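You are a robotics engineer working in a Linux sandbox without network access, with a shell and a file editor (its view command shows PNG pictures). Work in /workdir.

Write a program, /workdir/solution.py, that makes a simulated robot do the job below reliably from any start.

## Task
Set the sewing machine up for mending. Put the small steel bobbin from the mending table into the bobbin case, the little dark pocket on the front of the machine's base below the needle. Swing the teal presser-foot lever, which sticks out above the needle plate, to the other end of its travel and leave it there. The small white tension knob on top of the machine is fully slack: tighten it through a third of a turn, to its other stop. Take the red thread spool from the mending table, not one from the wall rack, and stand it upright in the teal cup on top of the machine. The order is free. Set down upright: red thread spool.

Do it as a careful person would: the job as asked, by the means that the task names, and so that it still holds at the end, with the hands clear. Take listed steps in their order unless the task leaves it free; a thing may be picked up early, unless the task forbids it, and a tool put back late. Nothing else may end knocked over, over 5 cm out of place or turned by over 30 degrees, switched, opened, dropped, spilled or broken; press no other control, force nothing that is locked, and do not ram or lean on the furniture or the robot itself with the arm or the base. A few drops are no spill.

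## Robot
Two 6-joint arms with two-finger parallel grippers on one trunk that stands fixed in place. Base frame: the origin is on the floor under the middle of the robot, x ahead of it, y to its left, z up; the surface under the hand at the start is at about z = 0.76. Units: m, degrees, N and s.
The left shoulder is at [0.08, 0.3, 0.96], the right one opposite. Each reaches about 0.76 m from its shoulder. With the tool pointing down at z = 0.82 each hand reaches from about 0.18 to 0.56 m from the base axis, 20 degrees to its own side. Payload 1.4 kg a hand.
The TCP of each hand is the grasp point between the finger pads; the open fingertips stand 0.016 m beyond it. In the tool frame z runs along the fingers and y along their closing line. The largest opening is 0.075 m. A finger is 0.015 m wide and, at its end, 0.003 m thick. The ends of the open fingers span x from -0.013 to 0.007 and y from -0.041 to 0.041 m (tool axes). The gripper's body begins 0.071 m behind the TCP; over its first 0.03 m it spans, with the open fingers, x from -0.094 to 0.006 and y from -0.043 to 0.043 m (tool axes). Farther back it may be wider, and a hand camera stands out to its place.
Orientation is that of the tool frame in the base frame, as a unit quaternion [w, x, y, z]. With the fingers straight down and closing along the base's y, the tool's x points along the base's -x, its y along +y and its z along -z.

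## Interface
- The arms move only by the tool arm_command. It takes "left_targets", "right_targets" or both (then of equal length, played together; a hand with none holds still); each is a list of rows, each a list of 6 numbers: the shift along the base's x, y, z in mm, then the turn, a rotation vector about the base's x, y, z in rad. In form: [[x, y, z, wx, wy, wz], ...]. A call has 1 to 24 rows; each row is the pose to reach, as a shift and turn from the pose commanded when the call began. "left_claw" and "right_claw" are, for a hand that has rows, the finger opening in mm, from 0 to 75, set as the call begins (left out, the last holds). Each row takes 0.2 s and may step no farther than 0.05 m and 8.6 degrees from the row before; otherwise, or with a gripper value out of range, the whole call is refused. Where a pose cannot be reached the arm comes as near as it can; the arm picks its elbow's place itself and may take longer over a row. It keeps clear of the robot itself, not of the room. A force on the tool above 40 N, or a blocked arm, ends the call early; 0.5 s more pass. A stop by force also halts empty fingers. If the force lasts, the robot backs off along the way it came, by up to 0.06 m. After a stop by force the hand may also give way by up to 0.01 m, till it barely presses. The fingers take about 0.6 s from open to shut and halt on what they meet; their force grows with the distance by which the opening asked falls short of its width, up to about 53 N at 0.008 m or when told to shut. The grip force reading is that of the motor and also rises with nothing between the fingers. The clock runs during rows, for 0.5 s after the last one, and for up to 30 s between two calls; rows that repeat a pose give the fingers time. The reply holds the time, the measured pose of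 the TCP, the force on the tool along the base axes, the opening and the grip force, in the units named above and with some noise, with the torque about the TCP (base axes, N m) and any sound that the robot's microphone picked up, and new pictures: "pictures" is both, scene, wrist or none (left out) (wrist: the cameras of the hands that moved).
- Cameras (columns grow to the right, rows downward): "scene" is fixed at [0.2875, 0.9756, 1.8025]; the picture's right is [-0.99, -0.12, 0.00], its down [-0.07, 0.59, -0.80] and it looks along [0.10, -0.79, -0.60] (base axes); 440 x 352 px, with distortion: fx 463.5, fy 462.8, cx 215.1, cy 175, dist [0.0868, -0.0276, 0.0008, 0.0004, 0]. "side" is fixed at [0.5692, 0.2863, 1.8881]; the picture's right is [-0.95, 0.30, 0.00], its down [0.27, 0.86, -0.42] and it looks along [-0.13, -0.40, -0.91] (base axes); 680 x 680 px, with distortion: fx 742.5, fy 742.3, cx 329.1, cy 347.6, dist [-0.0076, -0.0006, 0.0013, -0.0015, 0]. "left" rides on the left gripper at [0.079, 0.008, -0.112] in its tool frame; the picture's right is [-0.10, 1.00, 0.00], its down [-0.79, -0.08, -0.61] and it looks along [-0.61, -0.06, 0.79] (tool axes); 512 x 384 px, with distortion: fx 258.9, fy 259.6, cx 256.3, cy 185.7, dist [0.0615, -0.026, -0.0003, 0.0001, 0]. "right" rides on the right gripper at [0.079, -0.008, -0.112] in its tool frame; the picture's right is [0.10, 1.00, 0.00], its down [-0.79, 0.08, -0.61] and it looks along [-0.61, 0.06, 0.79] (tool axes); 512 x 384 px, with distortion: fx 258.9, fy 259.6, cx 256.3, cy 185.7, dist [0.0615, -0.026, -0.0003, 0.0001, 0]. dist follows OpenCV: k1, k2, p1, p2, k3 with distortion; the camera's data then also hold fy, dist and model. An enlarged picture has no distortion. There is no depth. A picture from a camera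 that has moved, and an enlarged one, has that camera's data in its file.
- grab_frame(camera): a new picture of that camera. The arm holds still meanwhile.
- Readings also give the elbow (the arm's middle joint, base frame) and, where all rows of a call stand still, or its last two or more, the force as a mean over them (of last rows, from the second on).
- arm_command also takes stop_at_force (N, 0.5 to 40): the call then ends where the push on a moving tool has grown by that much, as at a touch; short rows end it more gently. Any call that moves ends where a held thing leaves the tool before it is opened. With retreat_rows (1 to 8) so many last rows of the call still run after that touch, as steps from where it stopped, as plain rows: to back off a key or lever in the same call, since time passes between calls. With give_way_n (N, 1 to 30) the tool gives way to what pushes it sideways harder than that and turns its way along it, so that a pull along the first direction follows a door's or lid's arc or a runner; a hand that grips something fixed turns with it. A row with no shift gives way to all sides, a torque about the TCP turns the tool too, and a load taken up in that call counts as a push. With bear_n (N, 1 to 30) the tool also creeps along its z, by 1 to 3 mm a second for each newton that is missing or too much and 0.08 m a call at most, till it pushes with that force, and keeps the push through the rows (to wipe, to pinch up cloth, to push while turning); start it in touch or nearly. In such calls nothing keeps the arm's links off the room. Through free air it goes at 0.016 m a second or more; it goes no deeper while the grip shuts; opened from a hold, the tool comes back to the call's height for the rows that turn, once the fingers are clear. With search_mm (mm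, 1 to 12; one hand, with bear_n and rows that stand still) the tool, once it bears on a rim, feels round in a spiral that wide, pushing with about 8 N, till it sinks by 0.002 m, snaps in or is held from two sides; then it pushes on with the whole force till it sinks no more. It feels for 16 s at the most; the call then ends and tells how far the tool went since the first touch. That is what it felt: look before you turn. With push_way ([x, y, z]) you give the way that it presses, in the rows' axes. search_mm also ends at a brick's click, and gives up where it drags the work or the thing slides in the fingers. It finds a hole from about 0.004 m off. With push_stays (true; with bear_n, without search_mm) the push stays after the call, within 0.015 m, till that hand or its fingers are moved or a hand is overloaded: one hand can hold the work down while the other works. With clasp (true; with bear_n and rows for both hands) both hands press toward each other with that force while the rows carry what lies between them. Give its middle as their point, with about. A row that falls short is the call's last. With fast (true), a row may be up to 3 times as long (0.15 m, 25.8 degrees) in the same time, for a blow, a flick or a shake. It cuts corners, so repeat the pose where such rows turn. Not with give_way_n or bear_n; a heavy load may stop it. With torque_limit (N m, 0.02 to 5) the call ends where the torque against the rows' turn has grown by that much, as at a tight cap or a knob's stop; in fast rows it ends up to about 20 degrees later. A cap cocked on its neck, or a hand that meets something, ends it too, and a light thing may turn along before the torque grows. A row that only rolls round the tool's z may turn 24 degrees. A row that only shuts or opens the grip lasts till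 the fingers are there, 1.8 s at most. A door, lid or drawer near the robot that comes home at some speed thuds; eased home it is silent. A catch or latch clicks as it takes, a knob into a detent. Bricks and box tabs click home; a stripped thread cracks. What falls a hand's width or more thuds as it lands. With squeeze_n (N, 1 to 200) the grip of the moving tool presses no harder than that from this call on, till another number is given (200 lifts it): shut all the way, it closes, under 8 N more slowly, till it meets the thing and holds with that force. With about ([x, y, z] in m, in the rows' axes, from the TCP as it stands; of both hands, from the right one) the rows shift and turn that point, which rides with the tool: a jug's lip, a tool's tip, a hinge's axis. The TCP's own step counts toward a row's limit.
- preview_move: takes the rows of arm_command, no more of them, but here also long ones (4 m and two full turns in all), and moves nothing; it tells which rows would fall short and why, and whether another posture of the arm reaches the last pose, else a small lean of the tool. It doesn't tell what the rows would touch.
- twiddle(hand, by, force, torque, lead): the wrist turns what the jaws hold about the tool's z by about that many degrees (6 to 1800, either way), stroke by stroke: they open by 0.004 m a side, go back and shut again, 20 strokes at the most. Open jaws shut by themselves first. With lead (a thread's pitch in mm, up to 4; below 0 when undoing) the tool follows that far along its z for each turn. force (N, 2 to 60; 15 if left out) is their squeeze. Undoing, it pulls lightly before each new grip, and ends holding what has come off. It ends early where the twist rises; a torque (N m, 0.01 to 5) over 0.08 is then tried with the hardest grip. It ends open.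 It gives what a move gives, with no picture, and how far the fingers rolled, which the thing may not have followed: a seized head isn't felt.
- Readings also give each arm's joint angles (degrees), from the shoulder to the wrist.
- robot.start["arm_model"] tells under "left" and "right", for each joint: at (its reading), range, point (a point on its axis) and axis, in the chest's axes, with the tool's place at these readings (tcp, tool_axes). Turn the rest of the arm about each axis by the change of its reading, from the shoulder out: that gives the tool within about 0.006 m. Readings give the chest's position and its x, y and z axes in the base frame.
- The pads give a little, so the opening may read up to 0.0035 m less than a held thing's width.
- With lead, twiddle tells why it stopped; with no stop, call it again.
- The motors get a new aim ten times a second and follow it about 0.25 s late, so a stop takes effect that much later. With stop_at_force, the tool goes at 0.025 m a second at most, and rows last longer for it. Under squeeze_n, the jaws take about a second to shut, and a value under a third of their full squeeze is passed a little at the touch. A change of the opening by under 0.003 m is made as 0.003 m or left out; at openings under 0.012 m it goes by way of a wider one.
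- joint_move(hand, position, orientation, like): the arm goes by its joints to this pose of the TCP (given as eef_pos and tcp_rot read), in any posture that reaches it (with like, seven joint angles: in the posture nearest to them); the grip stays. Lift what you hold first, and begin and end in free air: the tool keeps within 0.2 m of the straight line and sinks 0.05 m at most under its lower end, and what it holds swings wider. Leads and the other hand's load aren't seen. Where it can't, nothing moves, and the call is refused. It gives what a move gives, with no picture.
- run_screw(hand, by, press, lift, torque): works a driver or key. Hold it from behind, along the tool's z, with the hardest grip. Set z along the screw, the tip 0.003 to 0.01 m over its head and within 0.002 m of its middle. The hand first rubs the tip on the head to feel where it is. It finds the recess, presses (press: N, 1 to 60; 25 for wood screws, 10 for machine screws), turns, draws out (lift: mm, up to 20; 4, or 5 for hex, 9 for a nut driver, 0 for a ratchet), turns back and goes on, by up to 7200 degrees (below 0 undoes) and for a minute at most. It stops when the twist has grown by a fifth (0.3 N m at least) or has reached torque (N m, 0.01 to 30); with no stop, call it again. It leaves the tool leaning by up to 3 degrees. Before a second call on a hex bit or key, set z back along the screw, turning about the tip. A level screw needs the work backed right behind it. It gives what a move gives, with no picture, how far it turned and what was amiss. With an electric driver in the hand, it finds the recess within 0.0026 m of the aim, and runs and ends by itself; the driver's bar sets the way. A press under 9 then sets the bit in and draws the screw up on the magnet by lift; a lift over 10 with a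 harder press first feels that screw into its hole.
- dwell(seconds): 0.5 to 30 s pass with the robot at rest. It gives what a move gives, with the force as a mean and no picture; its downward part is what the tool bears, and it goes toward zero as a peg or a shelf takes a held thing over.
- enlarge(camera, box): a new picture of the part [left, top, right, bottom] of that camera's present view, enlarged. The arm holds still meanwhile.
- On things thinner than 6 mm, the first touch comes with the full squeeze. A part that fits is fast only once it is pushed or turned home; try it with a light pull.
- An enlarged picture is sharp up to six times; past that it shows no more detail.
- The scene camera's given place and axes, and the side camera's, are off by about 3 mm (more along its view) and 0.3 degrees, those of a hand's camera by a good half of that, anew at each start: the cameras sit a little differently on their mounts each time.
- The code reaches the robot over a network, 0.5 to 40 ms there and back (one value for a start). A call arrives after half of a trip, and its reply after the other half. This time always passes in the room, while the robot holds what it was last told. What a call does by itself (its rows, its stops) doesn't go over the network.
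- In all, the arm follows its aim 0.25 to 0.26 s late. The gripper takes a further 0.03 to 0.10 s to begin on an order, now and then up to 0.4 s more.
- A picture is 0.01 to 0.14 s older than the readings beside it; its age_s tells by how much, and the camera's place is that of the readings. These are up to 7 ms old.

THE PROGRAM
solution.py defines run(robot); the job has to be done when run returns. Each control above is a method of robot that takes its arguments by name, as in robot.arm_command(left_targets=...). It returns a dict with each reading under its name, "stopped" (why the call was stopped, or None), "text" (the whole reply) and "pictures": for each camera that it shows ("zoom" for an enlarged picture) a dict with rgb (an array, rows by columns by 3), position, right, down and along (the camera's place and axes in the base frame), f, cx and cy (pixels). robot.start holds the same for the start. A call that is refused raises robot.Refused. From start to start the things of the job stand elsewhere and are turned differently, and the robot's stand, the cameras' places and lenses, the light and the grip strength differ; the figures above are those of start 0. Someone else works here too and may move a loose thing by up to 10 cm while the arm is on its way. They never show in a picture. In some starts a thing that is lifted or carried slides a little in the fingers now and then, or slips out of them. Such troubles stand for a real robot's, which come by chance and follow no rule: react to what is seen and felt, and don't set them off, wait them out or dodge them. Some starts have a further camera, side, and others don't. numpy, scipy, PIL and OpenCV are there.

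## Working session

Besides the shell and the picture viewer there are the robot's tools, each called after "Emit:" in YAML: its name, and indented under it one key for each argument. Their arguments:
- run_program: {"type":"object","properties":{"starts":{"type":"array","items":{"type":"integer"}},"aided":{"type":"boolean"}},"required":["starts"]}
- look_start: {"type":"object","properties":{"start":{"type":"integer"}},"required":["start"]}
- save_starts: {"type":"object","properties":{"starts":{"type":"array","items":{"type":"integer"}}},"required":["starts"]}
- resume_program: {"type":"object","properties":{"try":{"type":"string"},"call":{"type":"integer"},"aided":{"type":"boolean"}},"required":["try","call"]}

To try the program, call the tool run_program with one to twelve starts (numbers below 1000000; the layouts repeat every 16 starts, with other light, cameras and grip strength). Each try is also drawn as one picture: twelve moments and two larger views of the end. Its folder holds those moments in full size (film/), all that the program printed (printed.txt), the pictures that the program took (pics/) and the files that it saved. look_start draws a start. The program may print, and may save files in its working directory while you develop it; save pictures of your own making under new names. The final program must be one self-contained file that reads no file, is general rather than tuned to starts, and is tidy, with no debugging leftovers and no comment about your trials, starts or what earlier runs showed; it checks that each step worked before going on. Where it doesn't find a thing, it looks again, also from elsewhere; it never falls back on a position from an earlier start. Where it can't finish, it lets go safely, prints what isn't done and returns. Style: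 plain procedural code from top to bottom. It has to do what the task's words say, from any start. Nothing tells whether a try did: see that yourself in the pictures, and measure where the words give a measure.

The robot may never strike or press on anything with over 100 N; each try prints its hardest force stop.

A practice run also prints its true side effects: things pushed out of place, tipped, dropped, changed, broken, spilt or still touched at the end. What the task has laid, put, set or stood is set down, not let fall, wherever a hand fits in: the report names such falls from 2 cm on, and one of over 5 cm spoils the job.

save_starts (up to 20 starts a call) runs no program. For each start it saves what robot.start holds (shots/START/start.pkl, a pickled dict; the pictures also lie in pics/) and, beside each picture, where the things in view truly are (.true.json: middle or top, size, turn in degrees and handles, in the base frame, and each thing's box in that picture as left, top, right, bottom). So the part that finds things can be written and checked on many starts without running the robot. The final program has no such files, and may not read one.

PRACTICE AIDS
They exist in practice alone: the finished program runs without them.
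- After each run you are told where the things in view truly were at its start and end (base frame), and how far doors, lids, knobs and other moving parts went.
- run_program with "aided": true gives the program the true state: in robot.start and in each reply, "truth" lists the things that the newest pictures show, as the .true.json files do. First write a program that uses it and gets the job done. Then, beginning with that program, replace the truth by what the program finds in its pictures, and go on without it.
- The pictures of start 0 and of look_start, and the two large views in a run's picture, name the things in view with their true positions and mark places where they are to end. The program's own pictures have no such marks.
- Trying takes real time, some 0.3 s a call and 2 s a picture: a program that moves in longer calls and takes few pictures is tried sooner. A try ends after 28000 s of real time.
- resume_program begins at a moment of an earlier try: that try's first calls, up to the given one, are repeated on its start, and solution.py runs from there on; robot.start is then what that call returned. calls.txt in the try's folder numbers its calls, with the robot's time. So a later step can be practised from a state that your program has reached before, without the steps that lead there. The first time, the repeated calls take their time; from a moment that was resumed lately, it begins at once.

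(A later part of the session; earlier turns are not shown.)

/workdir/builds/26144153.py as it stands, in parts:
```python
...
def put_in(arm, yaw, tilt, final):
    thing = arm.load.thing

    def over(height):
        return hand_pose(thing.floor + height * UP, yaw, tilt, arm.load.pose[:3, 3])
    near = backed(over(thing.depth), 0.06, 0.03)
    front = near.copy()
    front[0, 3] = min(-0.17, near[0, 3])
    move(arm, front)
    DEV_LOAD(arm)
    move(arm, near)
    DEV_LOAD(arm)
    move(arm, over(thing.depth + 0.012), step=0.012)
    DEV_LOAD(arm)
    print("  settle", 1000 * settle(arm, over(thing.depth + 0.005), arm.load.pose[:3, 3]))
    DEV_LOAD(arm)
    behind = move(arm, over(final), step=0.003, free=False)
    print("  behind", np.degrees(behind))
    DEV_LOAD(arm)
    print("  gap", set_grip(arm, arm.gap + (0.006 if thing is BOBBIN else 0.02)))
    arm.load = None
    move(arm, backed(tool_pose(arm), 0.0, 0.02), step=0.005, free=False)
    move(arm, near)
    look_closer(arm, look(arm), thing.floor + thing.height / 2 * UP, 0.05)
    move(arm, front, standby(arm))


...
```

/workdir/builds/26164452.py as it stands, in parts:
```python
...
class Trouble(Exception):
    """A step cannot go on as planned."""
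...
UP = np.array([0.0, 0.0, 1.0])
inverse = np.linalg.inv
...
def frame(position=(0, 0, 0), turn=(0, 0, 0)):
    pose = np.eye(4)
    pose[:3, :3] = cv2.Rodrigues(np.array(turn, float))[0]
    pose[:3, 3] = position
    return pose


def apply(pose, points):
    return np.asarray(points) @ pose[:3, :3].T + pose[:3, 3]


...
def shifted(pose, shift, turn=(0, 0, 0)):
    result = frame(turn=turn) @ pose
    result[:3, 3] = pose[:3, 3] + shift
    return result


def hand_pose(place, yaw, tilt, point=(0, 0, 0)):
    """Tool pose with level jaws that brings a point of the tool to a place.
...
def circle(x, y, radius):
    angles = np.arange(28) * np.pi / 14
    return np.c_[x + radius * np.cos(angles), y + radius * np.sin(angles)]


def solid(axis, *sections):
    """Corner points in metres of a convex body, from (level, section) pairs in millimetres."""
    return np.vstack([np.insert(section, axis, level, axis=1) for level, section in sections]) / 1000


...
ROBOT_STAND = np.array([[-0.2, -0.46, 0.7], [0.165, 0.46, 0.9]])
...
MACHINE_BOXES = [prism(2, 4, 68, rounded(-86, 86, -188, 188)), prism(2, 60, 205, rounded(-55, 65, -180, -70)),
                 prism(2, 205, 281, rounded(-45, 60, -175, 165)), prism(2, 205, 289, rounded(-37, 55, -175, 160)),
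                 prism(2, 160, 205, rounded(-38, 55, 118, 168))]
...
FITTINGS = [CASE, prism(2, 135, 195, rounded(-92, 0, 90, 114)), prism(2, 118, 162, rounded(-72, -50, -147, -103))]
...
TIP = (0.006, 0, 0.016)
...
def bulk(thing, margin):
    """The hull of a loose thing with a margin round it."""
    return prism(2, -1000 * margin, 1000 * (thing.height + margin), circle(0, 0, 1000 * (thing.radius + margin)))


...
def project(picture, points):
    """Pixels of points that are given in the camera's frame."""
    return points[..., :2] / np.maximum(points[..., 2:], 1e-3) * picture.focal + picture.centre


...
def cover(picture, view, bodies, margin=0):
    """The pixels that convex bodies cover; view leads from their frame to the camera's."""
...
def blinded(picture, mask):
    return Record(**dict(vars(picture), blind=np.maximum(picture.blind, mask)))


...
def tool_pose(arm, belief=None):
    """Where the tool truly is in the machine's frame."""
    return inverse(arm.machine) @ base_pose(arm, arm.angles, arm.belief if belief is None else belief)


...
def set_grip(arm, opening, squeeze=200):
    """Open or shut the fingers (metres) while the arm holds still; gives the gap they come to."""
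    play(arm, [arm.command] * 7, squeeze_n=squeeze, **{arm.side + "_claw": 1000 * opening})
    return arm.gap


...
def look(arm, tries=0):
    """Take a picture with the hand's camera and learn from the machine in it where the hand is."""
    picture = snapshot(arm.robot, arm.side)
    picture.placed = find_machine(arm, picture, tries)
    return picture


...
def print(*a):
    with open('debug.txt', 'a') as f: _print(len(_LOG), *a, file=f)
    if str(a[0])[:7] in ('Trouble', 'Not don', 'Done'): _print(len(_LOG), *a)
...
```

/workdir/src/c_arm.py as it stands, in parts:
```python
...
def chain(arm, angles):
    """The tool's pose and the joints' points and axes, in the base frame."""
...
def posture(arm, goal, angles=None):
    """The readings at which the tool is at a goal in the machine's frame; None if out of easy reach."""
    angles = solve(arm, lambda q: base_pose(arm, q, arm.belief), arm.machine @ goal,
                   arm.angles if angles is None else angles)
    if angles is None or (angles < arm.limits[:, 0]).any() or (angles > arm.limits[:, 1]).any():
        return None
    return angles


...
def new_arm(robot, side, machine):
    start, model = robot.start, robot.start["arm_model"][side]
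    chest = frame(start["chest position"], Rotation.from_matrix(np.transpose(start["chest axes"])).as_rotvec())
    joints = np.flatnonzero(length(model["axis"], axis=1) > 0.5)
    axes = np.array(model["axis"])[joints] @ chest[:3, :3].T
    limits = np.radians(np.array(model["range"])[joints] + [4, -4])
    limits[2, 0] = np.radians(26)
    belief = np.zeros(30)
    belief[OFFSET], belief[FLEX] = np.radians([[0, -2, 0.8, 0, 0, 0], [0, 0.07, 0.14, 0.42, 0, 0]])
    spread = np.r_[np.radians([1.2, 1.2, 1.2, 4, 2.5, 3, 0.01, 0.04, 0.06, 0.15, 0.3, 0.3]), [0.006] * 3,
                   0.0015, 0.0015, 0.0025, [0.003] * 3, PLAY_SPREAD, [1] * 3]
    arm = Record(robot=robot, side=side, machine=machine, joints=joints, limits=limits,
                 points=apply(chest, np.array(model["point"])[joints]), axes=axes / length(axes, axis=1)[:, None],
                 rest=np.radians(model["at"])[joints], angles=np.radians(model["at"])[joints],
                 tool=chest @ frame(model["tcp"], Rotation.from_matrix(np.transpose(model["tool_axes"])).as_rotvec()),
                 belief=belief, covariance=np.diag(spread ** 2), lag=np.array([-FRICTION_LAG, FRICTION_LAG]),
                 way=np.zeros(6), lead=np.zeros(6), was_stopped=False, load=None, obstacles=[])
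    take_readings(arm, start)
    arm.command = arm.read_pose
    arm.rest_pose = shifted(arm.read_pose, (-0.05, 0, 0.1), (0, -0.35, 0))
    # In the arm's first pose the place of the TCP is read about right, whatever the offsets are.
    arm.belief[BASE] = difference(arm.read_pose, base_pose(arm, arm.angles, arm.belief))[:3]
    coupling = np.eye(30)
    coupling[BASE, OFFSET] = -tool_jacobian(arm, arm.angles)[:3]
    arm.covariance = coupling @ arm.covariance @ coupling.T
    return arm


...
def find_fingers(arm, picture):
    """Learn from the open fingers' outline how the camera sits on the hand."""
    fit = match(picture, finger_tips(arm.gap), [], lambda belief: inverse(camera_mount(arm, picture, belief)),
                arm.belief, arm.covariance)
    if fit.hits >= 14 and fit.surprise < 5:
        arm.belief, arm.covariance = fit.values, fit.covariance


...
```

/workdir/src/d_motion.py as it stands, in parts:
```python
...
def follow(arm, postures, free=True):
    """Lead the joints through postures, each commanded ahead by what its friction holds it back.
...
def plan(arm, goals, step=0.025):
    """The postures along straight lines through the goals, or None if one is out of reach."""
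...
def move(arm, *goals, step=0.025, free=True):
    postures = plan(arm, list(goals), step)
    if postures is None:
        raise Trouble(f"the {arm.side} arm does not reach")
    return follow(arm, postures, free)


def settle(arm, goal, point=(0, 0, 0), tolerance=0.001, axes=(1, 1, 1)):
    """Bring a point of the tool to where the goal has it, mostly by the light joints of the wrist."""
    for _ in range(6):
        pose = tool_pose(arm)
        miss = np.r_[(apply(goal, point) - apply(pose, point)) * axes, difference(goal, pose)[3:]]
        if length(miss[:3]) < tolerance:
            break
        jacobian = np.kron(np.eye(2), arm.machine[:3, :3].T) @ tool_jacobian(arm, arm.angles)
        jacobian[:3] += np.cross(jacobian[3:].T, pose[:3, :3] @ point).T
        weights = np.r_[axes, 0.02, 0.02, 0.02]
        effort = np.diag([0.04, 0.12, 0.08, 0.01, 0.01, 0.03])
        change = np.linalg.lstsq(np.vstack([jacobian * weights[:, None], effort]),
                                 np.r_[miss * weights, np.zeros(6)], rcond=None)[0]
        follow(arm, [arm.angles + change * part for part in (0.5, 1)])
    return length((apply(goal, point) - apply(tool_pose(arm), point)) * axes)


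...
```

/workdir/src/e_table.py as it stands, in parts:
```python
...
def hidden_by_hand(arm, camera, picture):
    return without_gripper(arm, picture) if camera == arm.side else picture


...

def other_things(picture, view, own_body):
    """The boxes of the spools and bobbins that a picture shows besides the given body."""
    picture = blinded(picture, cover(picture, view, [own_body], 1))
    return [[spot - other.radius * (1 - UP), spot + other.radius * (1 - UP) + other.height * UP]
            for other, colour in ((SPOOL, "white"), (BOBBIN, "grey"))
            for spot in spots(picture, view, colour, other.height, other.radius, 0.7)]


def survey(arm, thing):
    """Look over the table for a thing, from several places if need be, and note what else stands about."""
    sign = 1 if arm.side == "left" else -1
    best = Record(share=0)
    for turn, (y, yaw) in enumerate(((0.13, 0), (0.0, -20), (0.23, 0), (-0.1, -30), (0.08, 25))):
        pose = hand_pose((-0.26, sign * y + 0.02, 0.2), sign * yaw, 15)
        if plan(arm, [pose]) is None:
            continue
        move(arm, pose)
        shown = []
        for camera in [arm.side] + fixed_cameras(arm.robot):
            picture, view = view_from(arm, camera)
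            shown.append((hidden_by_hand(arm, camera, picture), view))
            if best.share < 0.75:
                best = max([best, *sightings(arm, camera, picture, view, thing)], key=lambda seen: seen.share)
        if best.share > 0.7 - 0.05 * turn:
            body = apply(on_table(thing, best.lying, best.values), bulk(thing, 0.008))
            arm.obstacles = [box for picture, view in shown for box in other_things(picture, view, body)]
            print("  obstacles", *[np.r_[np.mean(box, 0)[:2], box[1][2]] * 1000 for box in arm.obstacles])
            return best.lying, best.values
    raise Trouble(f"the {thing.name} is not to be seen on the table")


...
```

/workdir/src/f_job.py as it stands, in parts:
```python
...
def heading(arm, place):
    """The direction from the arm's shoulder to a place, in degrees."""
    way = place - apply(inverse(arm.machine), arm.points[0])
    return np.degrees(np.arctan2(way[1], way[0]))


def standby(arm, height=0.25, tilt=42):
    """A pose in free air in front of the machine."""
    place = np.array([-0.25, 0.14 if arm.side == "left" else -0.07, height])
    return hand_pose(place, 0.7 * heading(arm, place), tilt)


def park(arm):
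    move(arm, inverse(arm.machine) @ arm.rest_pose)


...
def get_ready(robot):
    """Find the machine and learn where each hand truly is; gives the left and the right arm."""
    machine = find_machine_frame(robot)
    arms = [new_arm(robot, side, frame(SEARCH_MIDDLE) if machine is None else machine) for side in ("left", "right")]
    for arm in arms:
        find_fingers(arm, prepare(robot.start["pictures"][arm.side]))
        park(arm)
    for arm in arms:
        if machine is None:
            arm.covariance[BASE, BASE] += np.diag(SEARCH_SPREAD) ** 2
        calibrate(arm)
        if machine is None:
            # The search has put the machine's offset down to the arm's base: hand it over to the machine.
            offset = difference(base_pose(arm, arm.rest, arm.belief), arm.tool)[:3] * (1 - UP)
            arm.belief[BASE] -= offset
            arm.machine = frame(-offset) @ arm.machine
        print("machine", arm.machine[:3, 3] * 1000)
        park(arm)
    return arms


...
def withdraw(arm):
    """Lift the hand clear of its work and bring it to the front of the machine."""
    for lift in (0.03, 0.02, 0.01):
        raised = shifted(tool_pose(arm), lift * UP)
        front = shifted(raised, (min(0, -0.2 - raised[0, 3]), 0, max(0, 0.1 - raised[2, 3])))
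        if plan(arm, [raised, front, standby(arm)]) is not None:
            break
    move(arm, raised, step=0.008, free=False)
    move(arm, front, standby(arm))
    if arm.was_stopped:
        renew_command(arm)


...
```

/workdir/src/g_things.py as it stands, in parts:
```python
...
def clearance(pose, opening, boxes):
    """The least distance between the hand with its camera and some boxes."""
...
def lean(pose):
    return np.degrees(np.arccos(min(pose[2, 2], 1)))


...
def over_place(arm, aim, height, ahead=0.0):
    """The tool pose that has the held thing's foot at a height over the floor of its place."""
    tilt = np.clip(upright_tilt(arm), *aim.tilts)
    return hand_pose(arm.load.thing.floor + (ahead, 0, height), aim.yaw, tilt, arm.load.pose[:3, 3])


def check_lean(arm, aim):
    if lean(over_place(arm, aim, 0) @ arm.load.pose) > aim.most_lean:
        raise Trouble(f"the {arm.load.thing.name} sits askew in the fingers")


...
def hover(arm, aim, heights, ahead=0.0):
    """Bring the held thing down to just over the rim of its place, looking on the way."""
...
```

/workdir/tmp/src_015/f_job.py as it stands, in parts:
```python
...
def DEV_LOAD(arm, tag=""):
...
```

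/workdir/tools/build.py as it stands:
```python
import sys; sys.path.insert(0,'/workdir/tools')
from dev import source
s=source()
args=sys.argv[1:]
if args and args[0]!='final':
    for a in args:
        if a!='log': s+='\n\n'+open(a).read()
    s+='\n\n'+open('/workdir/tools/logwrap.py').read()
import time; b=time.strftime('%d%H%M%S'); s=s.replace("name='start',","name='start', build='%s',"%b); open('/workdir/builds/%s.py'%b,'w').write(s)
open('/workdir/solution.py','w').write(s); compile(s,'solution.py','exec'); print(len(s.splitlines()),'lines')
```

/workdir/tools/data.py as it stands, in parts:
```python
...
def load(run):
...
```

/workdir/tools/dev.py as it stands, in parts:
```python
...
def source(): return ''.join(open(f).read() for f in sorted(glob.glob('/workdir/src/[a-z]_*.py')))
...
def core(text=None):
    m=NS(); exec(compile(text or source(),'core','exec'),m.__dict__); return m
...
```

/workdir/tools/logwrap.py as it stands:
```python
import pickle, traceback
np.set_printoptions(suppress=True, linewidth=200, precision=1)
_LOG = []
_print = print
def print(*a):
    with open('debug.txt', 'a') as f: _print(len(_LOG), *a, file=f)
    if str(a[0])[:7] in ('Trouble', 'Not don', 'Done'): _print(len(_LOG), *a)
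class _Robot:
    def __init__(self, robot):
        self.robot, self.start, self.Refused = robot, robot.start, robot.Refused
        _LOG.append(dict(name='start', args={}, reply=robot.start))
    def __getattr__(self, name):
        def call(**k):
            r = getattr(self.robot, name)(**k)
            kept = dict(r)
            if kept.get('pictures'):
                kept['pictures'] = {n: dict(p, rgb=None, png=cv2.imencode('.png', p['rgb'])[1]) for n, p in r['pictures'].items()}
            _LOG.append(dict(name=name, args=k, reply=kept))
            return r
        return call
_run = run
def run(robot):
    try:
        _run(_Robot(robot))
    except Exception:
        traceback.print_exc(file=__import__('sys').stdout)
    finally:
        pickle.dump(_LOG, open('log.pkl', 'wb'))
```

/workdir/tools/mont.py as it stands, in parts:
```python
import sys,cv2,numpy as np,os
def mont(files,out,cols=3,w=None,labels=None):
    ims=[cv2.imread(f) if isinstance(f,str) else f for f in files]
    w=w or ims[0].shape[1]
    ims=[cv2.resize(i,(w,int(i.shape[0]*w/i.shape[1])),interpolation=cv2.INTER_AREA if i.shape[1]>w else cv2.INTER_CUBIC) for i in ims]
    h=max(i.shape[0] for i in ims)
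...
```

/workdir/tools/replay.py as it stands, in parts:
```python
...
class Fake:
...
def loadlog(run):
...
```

View /workdir/tmp/m.png

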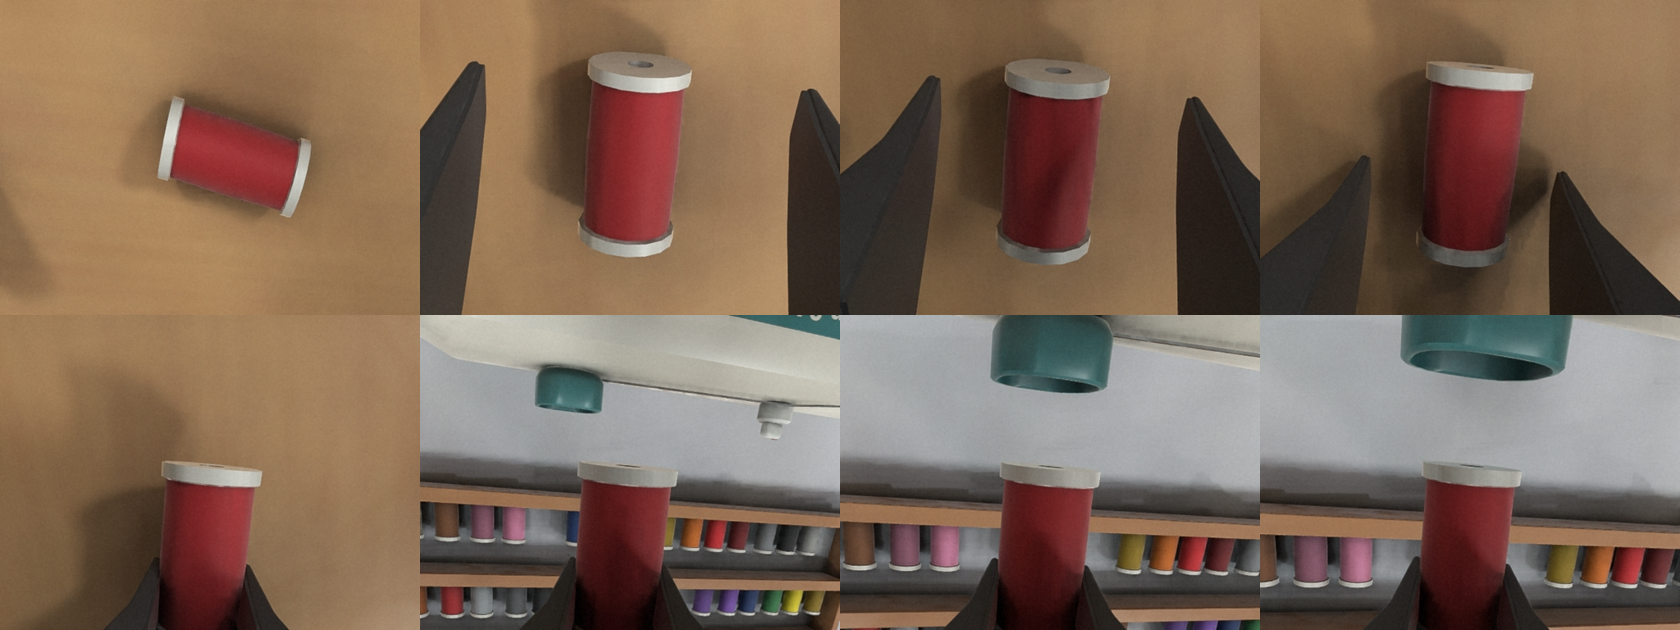

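```bash
cd /workdir && python3 - <<'E'
import pickle, numpy as np
L=pickle.load(open('runs/018_start15/log.pkl','rb'))
print(L[0]['reply']['arm_model']['right']['range'])
for i,c in enumerate(L):
    if i>=38 and c['name']=='arm_command': print(i,c['reply']['right_joint angles'],c['reply']['right_eef_pos'],c['reply']['stopped'])
E
cat tools/replay.py | head -60; cat tools/dev.py
```

```text
[[-148.0, 173.0], [-88.0, 118.0], [0.0, 0.0], [2.0, 175.0], [-88.0, 88.0], [2.0, 178.0], [-118.0, 118.0]]
38 [36.5, 27.3, 0.0, 115.7, -23.7, 103.9, 8.1] [0.4999, -0.0173, 0.8811] None
39 [36.4, 20.2, 0.0, 110.0, -10.9, 103.9, 8.0] [0.5002, -0.0173, 0.9411] None
40 [20.1, 58.7, 0.0, 48.8, 78.6, 62.4, 54.2] [0.4449, -0.0434, 0.8794] None
42 [19.8, 64.7, 0.0, 58.3, 62.0, 61.6, 53.8] [0.4492, -0.0428, 0.7891] None
43 [19.8, 64.8, 0.0, 58.3, 61.9, 61.6, 53.8] [0.449, -0.0426, 0.7886] None
44 [18.0, 60.1, 0.0, 43.7, 83.1, 62.1, 52.0] [0.4541, -0.0578, 0.8919] None
from dev import *
import io,contextlib
class End(Exception): pass
class Fake:
    class Refused(Exception): pass
    def __init__(s,L): s.L=L; s.i=0; s.start=L[0]['reply']
    def __getattr__(s,name):
        def call(**k):
            s.i+=1
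            if s.i>=len(s.L) or s.L[s.i]['name']!=name: raise End('%d %s'%(s.i,name))
            return s.L[s.i]['reply']
        return call
def rundir(run): return sorted(glob.glob(f'/workdir/runs/{run}*'))[0]
def loadlog(run):
    L=pickle.load(open(rundir(run)+'/log.pkl','rb'))
    for e in L:
        for p in (e['reply'].get('pictures') or {}).values():
            if p['rgb'] is None: p['rgb']=cv2.imdecode(p['png'],1)
    return L
def replay(run,text=None,quiet=True):
    L=loadlog(run); d=rundir(run)
    if text is None:
        f=d+'/solution.py' if os.path.exists(d+'/solution.py') else '/workdir/builds/'+L[0].get('build','last')+'.py'
        text=open(f).read().split('import pickle, traceback')[0]
    C=core(text); F=Fake(L); M=[]; m0=C.match
    def match(picture,shapes,blocks,view_of,mean,cov,*a,**k):
        r=m0(picture,shapes,blocks,view_of,mean,cov,*a,**k)
        M.append(C.Record(call=F.i,who=sys._getframe(1).f_code.co_name,picture=picture,shapes=shapes,blocks=blocks,view=view_of(r.values),view0=view_of(mean),fit=r,mean=mean,cov=cov,a=a,views=(view_of(r.values),C.twists(view_of,r.values)))); return r
    C.match=match; out=io.StringIO()
    with contextlib.redirect_stdout(out):
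        try: C.run(F)
        except End as e: print('END',e)
    if not quiet: print(out.getvalue())
    return C,L,M
def show(C,M,cols=4,w=470,out='/workdir/tmp/m.png',flip=True):
    ims=[overlay(C,m.picture,m.view,m.shapes,m.blocks) for m in M]
    mont([i[::-1,::-1].copy() if flip else i for i in ims],out,cols,w,['%d %s h%d s%.2f'%(m.call,m.who,m.fit.hits,m.fit.share) for m in M])
def pics(L,calls,cols=4,w=470,out='/workdir/tmp/m.png'):
    ims=[];lab=[]
    for i in calls:
        for n,p in (L[i]['reply'].get('pictures') or {}).items():
            cam=L[i]['args'].get('camera',n); im=p['rgb'][...,::-1]
            ims.append((im[::-1,::-1] if cam in('left','right') else im).copy()); lab.append('%d %s'%(i,cam))
    mont(ims,out,cols,w,lab)
import sys,os,pickle,glob,json,numpy as np,cv2
sys.path.insert(0,'/workdir/tools')
from mont import mont
np.set_printoptions(suppress=True,linewidth=200,precision=2)
def source(): return ''.join(open(f).read() for f in sorted(glob.glob('/workdir/src/[a-z]_*.py')))
class NS: pass
def core(text=None):
    m=NS(); exec(compile(text or source(),'core','exec'),m.__dict__); return m
def overlay(C,pic,view,shapes,blocks=(),k=1):
    im=cv2.resize(pic.rgb[...,::-1],None,fx=k,fy=k,interpolation=cv2.INTER_CUBIC)
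    for ch,P,N in C.outline(pic,view,shapes,blocks):
        uv=C.project(pic,C.apply(view,P)); f,ok=C.find_edges(pic,ch,uv,N,3.)
        for u,g,ff in zip(uv,ok,f): cv2.circle(im,tuple(((u+.5)*k-.5).round().astype(int)),1,(0,255,0) if g and np.linalg.norm(ff-u)<1.3 else (0,0,255),-1)
    cs,_=cv2.findContours(cv2.resize(pic.blind.astype('u1'),None,fx=k,fy=k),1,1); cv2.drawContours(im,cs,-1,(255,128,0),1)
    return im
```

```bash
cd /workdir && cp -r src tmp/src_018 && python3 - <<'E'
import re
def sub(f,a,b):
    s=open(f).read(); assert s.count(a)==1,(f,a,s.count(a)); open(f,'w').write(s.replace(a,b))
sub('src/e_table.py','''def other_things(picture, view, own_body):
    """The boxes of the spools and bobbins that a picture shows besides the given body."""
    picture = blinded(picture, cover(picture, view, [own_body], 1))
''','''def arm_bodies(arm):
    """Rough hulls of an arm's links and its hand in the machine's frame."""
    tool, points, _ = chain(arm, arm.angles)
    ends = apply(inverse(arm.machine), np.vstack([points, apply(tool, (-0.02, 0, -0.08))]))
    girth = solid(2, (-50, circle(0, 0, 35)), (0, circle(0, 0, 60)), (50, circle(0, 0, 35)))
    return [np.vstack([start + girth, end + girth]) for start, end in zip(ends, ends[1:])]


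def other_things(arm, camera, picture, view, own_body):
    """The boxes of the spools and bobbins that a picture shows besides the given body and the robot."""
    robot_bodies = [] if camera == arm.side else arm_bodies(arm) + arm_bodies(arm.other)
    picture = blinded(hidden_by_hand(arm, camera, picture), cover(picture, view, [own_body] + robot_bodies, 1))
''')
sub('src/e_table.py','shown.append((hidden_by_hand(arm, camera, picture), view))','shown.append((camera, picture, view))')
sub('src/e_table.py','[box for picture, view in shown for box in other_things(picture, view, body)]','[box for shot in shown for box in other_things(arm, *shot, body)]')
sub('src/f_job.py','''    for arm in arms:
        find_fingers(''','''    for arm, other in zip(arms, arms[::-1]):
        arm.other = other
        find_fingers(''')
sub('src/c_arm.py','load=None, obstacles=[])','load=None, obstacles=[], other=None)')
E
cat > tools/t36.py <<'E'
from replay import *
run=sys.argv[1]
L=loadlog(run); text=source()+'\ndef DEV_LOAD(arm,tag=""):\n    if "truth" in arm.robot.start: arm.robot.grab_frame(camera=arm.side)\n'
for a in sys.argv[2:]: text+=open(a).read()
C=core(text); F=Fake(L); out=io.StringIO(); ims=[]
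o=C.other_things
def other(arm,camera,picture,view,body):
    r=o(arm,camera,picture,view,body)
    if camera!=arm.side:
        im=picture.rgb[...,::-1].copy(); m=C.cover(picture,view,C.arm_bodies(arm)+C.arm_bodies(arm.other),1)
        cv2.drawContours(im,cv2.findContours(m.astype('u1'),1,1)[0],-1,(255,128,0),1)
        for b in r: cv2.circle(im,tuple(C.project(picture,C.apply(view,np.r_[np.mean(b,0)[:2],b[1][2]])).astype(int)),8,(0,255,0),1)
        ims.append(im)
    return r
C.other_things=other
with contextlib.redirect_stdout(out):
    try: C.run(F)
    except End as e: print('END',e)
print(run); print('\n'.join(l for l in out.getvalue().splitlines() if 'obst' in l or 'grasp' in l or 'END' in l))
mont(ims[:6],'/workdir/tmp/m.png',3,560,['']*6)
E
cd tools && timeout 500 python3 t36.py 018_start5 ../exp/lay.py
```

```text
018_start5
  obstacles [-190. -290.   55.] [-198. -246.   55.] [-232.    78.    11.7] [-204. -260.   55.] [-194. -302.   55.] [-234.    72.    11.7]
  grasp False 7 (0.021500000000000002, np.float64(73.04306764967616), 60)
  obstacles [-190. -290.   55.] [-198. -246.   55.] [-232.    78.    11.7] [-204. -260.   55.] [-194. -302.   55.] [-234.    74.    11.7]
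  grasp False 6 (0.021500000000000002, np.float64(55.585846310385875), 60)
  obstacles [-190. -290.   55.] [-198. -246.   55.] [-232.    78.    11.7] [-230.    80.    11.7] [-194. -302.   55.] [-204. -260.   55.] [-234.    72.    11.7]
  grasp True 7 (np.float64(0.017923412530910985), np.float64(-33.04171439810503), 30)
  grasp False 25 (0.0235, np.float64(48.49681416958889), np.float64(29.24471471560109))
  obstacles [-190. -290.   55.] [-198. -246.   55.] [-232.    78.    11.7] [-204. -260.   55.] [-194. -302.   55.] [-234.    74.    11.7]
  grasp True 15 (np.float64(0.027717443997493457), np.float64(47.75716245782573), -15)
  obstacles [-204. -260.   55.] [-194. -302.   55.]
  grasp False 22 (0.0245, np.float64(-45.22715825833585), 48)
  obstacles [-204. -260.   55.] [-194. -302.   55.]
  grasp False 35 (0.025, np.float64(-35.577896268122316), 48)
```

View /workdir/tmp/m.png

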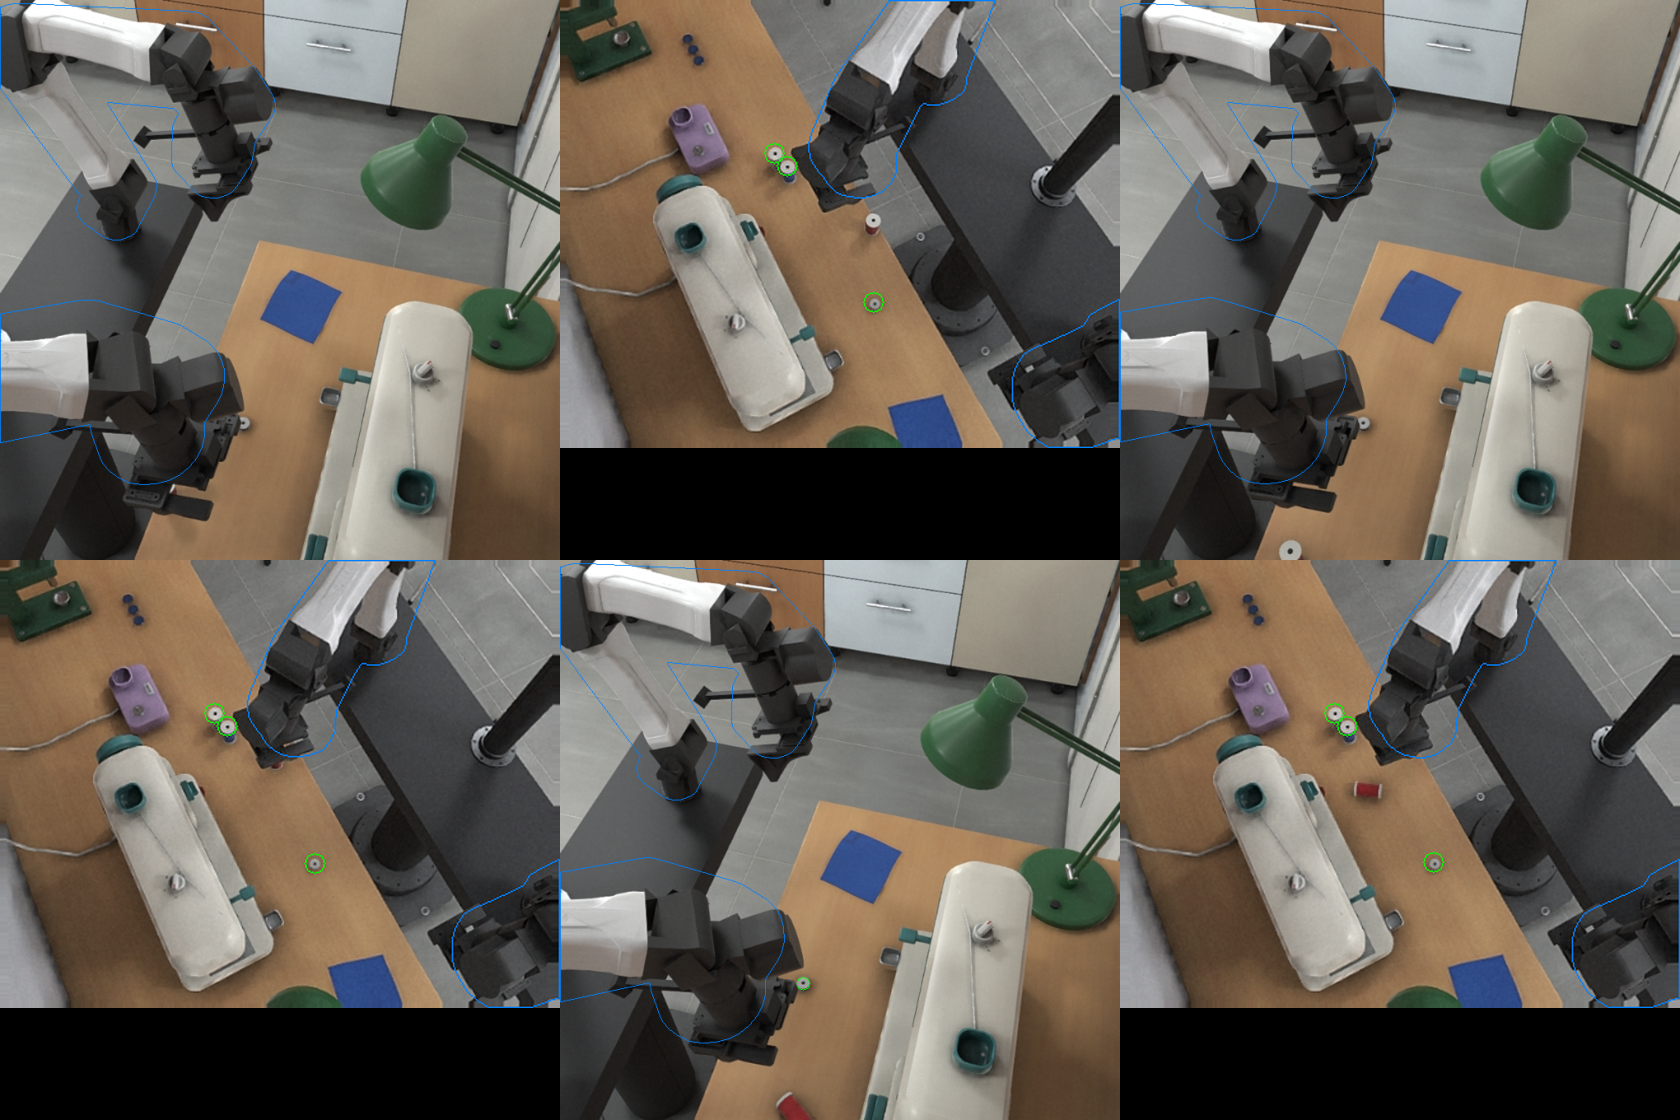

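```bash
cd /workdir && python3 - <<'E'
def sub(f,a,b):
    s=open(f).read(); assert s.count(a)==1,(f,a,s.count(a)); open(f,'w').write(s.replace(a,b))
sub('src/c_arm.py','''    if angles is None or (angles < arm.limits[:, 0]).any() or (angles > arm.limits[:, 1]).any():
        return None
    return angles
''','''    low, high = np.minimum(arm.limits[:, 0], arm.angles - 0.005), np.maximum(arm.limits[:, 1], arm.angles + 0.005)
    return None if angles is None or (angles < low).any() or (angles > high).any() else angles
''')
sub('src/d_motion.py','''def settle(arm''','''def travel(arm, goal):
    """Go to a goal through free air: straight if the arm can, else by turning its joints evenly."""
    end = posture(arm, goal, arm.rest)
    if plan(arm, [goal]) is None and end is not None:
        count = int(np.abs(end - arm.angles).sum() / np.radians(4)) + 2
        follow(arm, list(np.linspace(arm.angles, end, count)[1:]))
    else:
        move(arm, goal)


def settle(arm''')
sub('src/f_job.py','''    for lift in (0.03, 0.02, 0.01):''','''    for lift in (0.03, 0.02, 0.01, 0):''')
sub('src/f_job.py','''        if plan(arm, [raised, front, standby(arm)]) is not None:''','''        if plan(arm, [raised, front]) is not None:''')
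sub('src/f_job.py','''    move(arm, front, standby(arm))
''','''    move(arm, front)
    travel(arm, standby(arm))
''')
sub('src/f_job.py','''    move(arm, inverse(arm.machine) @ arm.rest_pose)''','''    travel(arm, inverse(arm.machine) @ arm.rest_pose)''')
E
cat runs/01[4578]*/debug.txt | grep 'load fit' | awk '{print $(NF-1)}' | sort -n | uniq -c | head -20; cat runs/01[4578]*/debug.txt | grep -c 'load fit'; grep -B1 -A2 'load fit wide' runs/01[4578]*/debug.txt | cut -c1-200 | head -60
```

```text
      1 0.55
      1 0.61
      2 0.64
      2 0.65
      1 0.67
      1 0.68
      1 0.69
      1 0.71
      2 0.72
      2 0.73
      2 0.74
      2 0.75
      3 0.76
      3 0.77
      3 0.78
      8 0.79
     13 0.8
      7 0.81
      8 0.82
      6 0.83
207
runs/014_start0/debug.txt-159     load fit [ 0.2  0.4 -0.6 -0.8 -0.2  0. ] 95 0.64 0.9
runs/014_start0/debug.txt:159     load fit wide [ 5.3 -0.1 -1.4 -1.2 -0.7  0. ] 115 0.8 1.5
runs/014_start0/debug.txt-160    near foot [-73.4   3.   36.8] est-true [-3.4  0.2 -0.2] tilt 2 2 gap 0.0168
runs/014_start0/debug.txt-163     load fit [ 0.2 -0.4  0.2 -0.5 -0.1 -0. ] 115 0.78 0.6
--
runs/014_start1/debug.txt-238     load fit [ 0.6  0.8  0.2 -0.1  0.2 -0. ] 98 0.67 1.0
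runs/014_start1/debug.txt:238     load fit wide [ 4.2  0.9 -0.7  1.3 -0.3 -0. ] 130 0.9 1.7
runs/014_start1/debug.txt-239    lifted foot [-130.3   -5.6  -14. ] est-true [-1.4 -0.7 -1. ] tilt 1 2 gap 0.017
runs/014_start1/debug.txt-243     load fit [ 0.5  0.   0.2  1.   0.5 -0. ] 126 0.85 1.1
--
runs/015_start3/debug.txt-189     load fit [-0.   0.2  0.3 -0.  -0.   0. ] 140 0.69 0.3
runs/015_start3/debug.txt:189     load fit wide [ 7.1  0.6  9.4  0.1 -2.4  0. ] 105 0.55 2.4
runs/015_start3/debug.txt-193   settle 0.000674999265754601
runs/015_start3/debug.txt-194    hover foot [-0.4  0.2 17.5] est-true [0.6 0.1 1.5] tilt 1 1 gap 0.0172
--
runs/015_start9/debug.txt-140     load fit [ 0.5  1.2  2.1 -1.1 -0.7  0. ] 137 0.68 2.2
runs/015_start9/debug.txt:140     load fit wide [ 5.6  0.8  1.3 -1.3 -1.2 -0. ] 163 0.83 1.8
runs/015_start9/debug.txt-141    lifted foot [-81.6 -96.  -18.5] est-true [ 2.4  0.2 -0.5] tilt 1 2 gap 0.017
runs/015_start9/debug.txt-145     load fit [ 0.4 -0.4 -0.1 -0.2  0.1 -0. ] 161 0.8 0.5
--
runs/015_start9/debug.txt-149     load fit [ 0.  -0.1  0.1 -0.  -0.1  0. ] 129 0.64 0.1
runs/015_start9/debug.txt:149     load fit wide [ 5.5 -0.1  8.3  0.9  7.1 -0. ] 136 0.65 2.3
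runs/015_start9/debug.txt-150    near foot [-47.2   4.3  39.3] est-true [ 0.6 -0.5  0.3] tilt 2 2 gap 0.017
runs/015_start9/debug.txt-153     load fit [-0.   0.1 -0.1  0.1 -0.   0. ] 169 0.84 0.1
--
runs/015_start9/debug.txt-162     load fit [ 0.1 -0.3 -0.5  0.1 -0.1  0. ] 131 0.65 0.5
runs/015_start9/debug.txt:162     load fit wide [ 2.6 -0.3 -0.6  0.1 -2.2  0. ] 123 0.61 0.7
runs/015_start9/debug.txt-163   opened 0.027
runs/015_start9/debug.txt-167   seated [-1.1  1.3 -0.1 -0.  -0.2  0. ] 63 1.0 0.6
--
runs/017_start14/debug.txt-254     load fit [ 0.3  0.1 -0.4  0.   0.1  0. ] 152 0.73 0.3
runs/017_start14/debug.txt:254     load fit wide [ 0.5  0.1 -0.7  0.   0.1  0. ] 153 0.74 0.2
runs/017_start14/debug.txt-255    down foot [-0.3  0.3  6.2] est-true [1.7 0.3 0. ] tilt 0 1 gap 0.0167
runs/017_start14/debug.txt-260   seated [-0.9  0.  -0.  -0.  -0.3  0. ] 65 1.0 0.4
--
runs/017_start5/debug.txt-208     load fit [ 0.1 -0.1  0.3 -0.   0.1 -0. ] 145 0.72 0.2
runs/017_start5/debug.txt:208     load fit wide [ 0.1 -0.1  0.4 -0.   0.1  0. ] 146 0.72 0.1
runs/017_start5/debug.txt-208   grasp False 13 (0.022500000000000003, np.float64(-58.755721059556194), np.float64(47.5270938016345))
runs/017_start5/debug.txt-208   put down (-0.27, np.float64(0.16615445177004545), 0) -58.755721059556194 47.5270938016345 0.06512713729689351
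```

```bash
cd /workdir && python3 - <<'E'
def sub(f,a,b,n=1):
    s=open(f).read(); assert s.count(a)==n,(f,a,s.count(a)); open(f,'w').write(s.replace(a,b))
sub('src/g_things.py','''    if lean(over_place(arm, aim, 0) @ arm.load.pose) > aim.most_lean:''','''    if not arm.load.seen or lean(over_place(arm, aim, 0) @ arm.load.pose) > aim.most_lean:''')
E
cat > exp/lay2.py <<'E'
# dev: lay the bobbin on its rim once, then misplace it once
def turn_knob(arm): pass
def swing_lever(arm): pass
def place_spool(arm): pass
_done = []
_near, _lower = bring_near, lower_bobbin
def _truth(arm, tag):
    t = {t["name"]: t for t in arm.robot.grab_frame(camera=arm.side).get("truth", [])}.get("wound bobbin")
    print(tag, t and ((np.array(t["centre"]) - arm.machine[:3, 3]) * 1000, t["tilt"], t["yaw"]))
def bring_near(arm, aim):
    thing = arm.load.thing
    if "lay" not in _done:
        _done.append("lay")
        rng = np.random.default_rng(int(abs(arm.angles).sum() * 1e6))
        move(arm, shifted(tool_pose(arm), 0.04 * UP))
        for _ in range(300):
            place = np.r_[rng.uniform(-0.28, -0.2), rng.uniform(0.1, 0.25), 0]
            goal = hand_pose(place, heading(arm, place) + rng.uniform(-70, 70), -24, apply(arm.load.pose, thing.height / 2 * UP))
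            goal[2, 3] -= min(apply(goal @ arm.load.pose, bulk(thing, 0))[:, 2].min(), apply(goal, TIP)[2] - 0.002)
            boxes = arm.obstacles + [[b.min(0), b.max(0)] for b in MACHINE_BOXES + FITTINGS] + [apply(inverse(arm.machine), ROBOT_STAND)]
            if clearance(goal, 0.05, boxes) > 0.02 and plan(arm, [shifted(goal, 0.09 * UP), goal]) is not None: break
        print("laying", place * 1000, _)
        move(arm, shifted(goal, 0.09 * UP)); look(arm); move(arm, shifted(goal, 0.001 * UP), step=0.006)
        set_grip(arm, arm.gap + 0.02); arm.load = None
        move(arm, shifted(goal, 0.08 * UP), step=0.01)
        _truth(arm, "laid")
        raise Trouble("laid down")
    return _near(arm, aim)
def lower_bobbin(arm, aim):
    if "miss" in _done: return _lower(arm, aim)
    _done.append("miss")
    rng = np.random.default_rng(int(abs(arm.angles).sum() * 1e6))
    pose = hover(arm, aim, (0.016, 0.004))
    a = rng.uniform(0, 6.28)
    pose = shifted(pose, (0.007 * np.cos(a), 0.007 * np.sin(a), -0.002))
    move(arm, pose); settle(arm, pose, arm.load.pose[:3, 3])
    print("miss", np.degrees(a))
_seated = seated
def seated(arm, thing, near):
    r = _seated(arm, thing, near); _truth(arm, "seated %s" % r); return r
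E
python3 tools/build.py exp/lay2.py
```

```text
1407 lines
```

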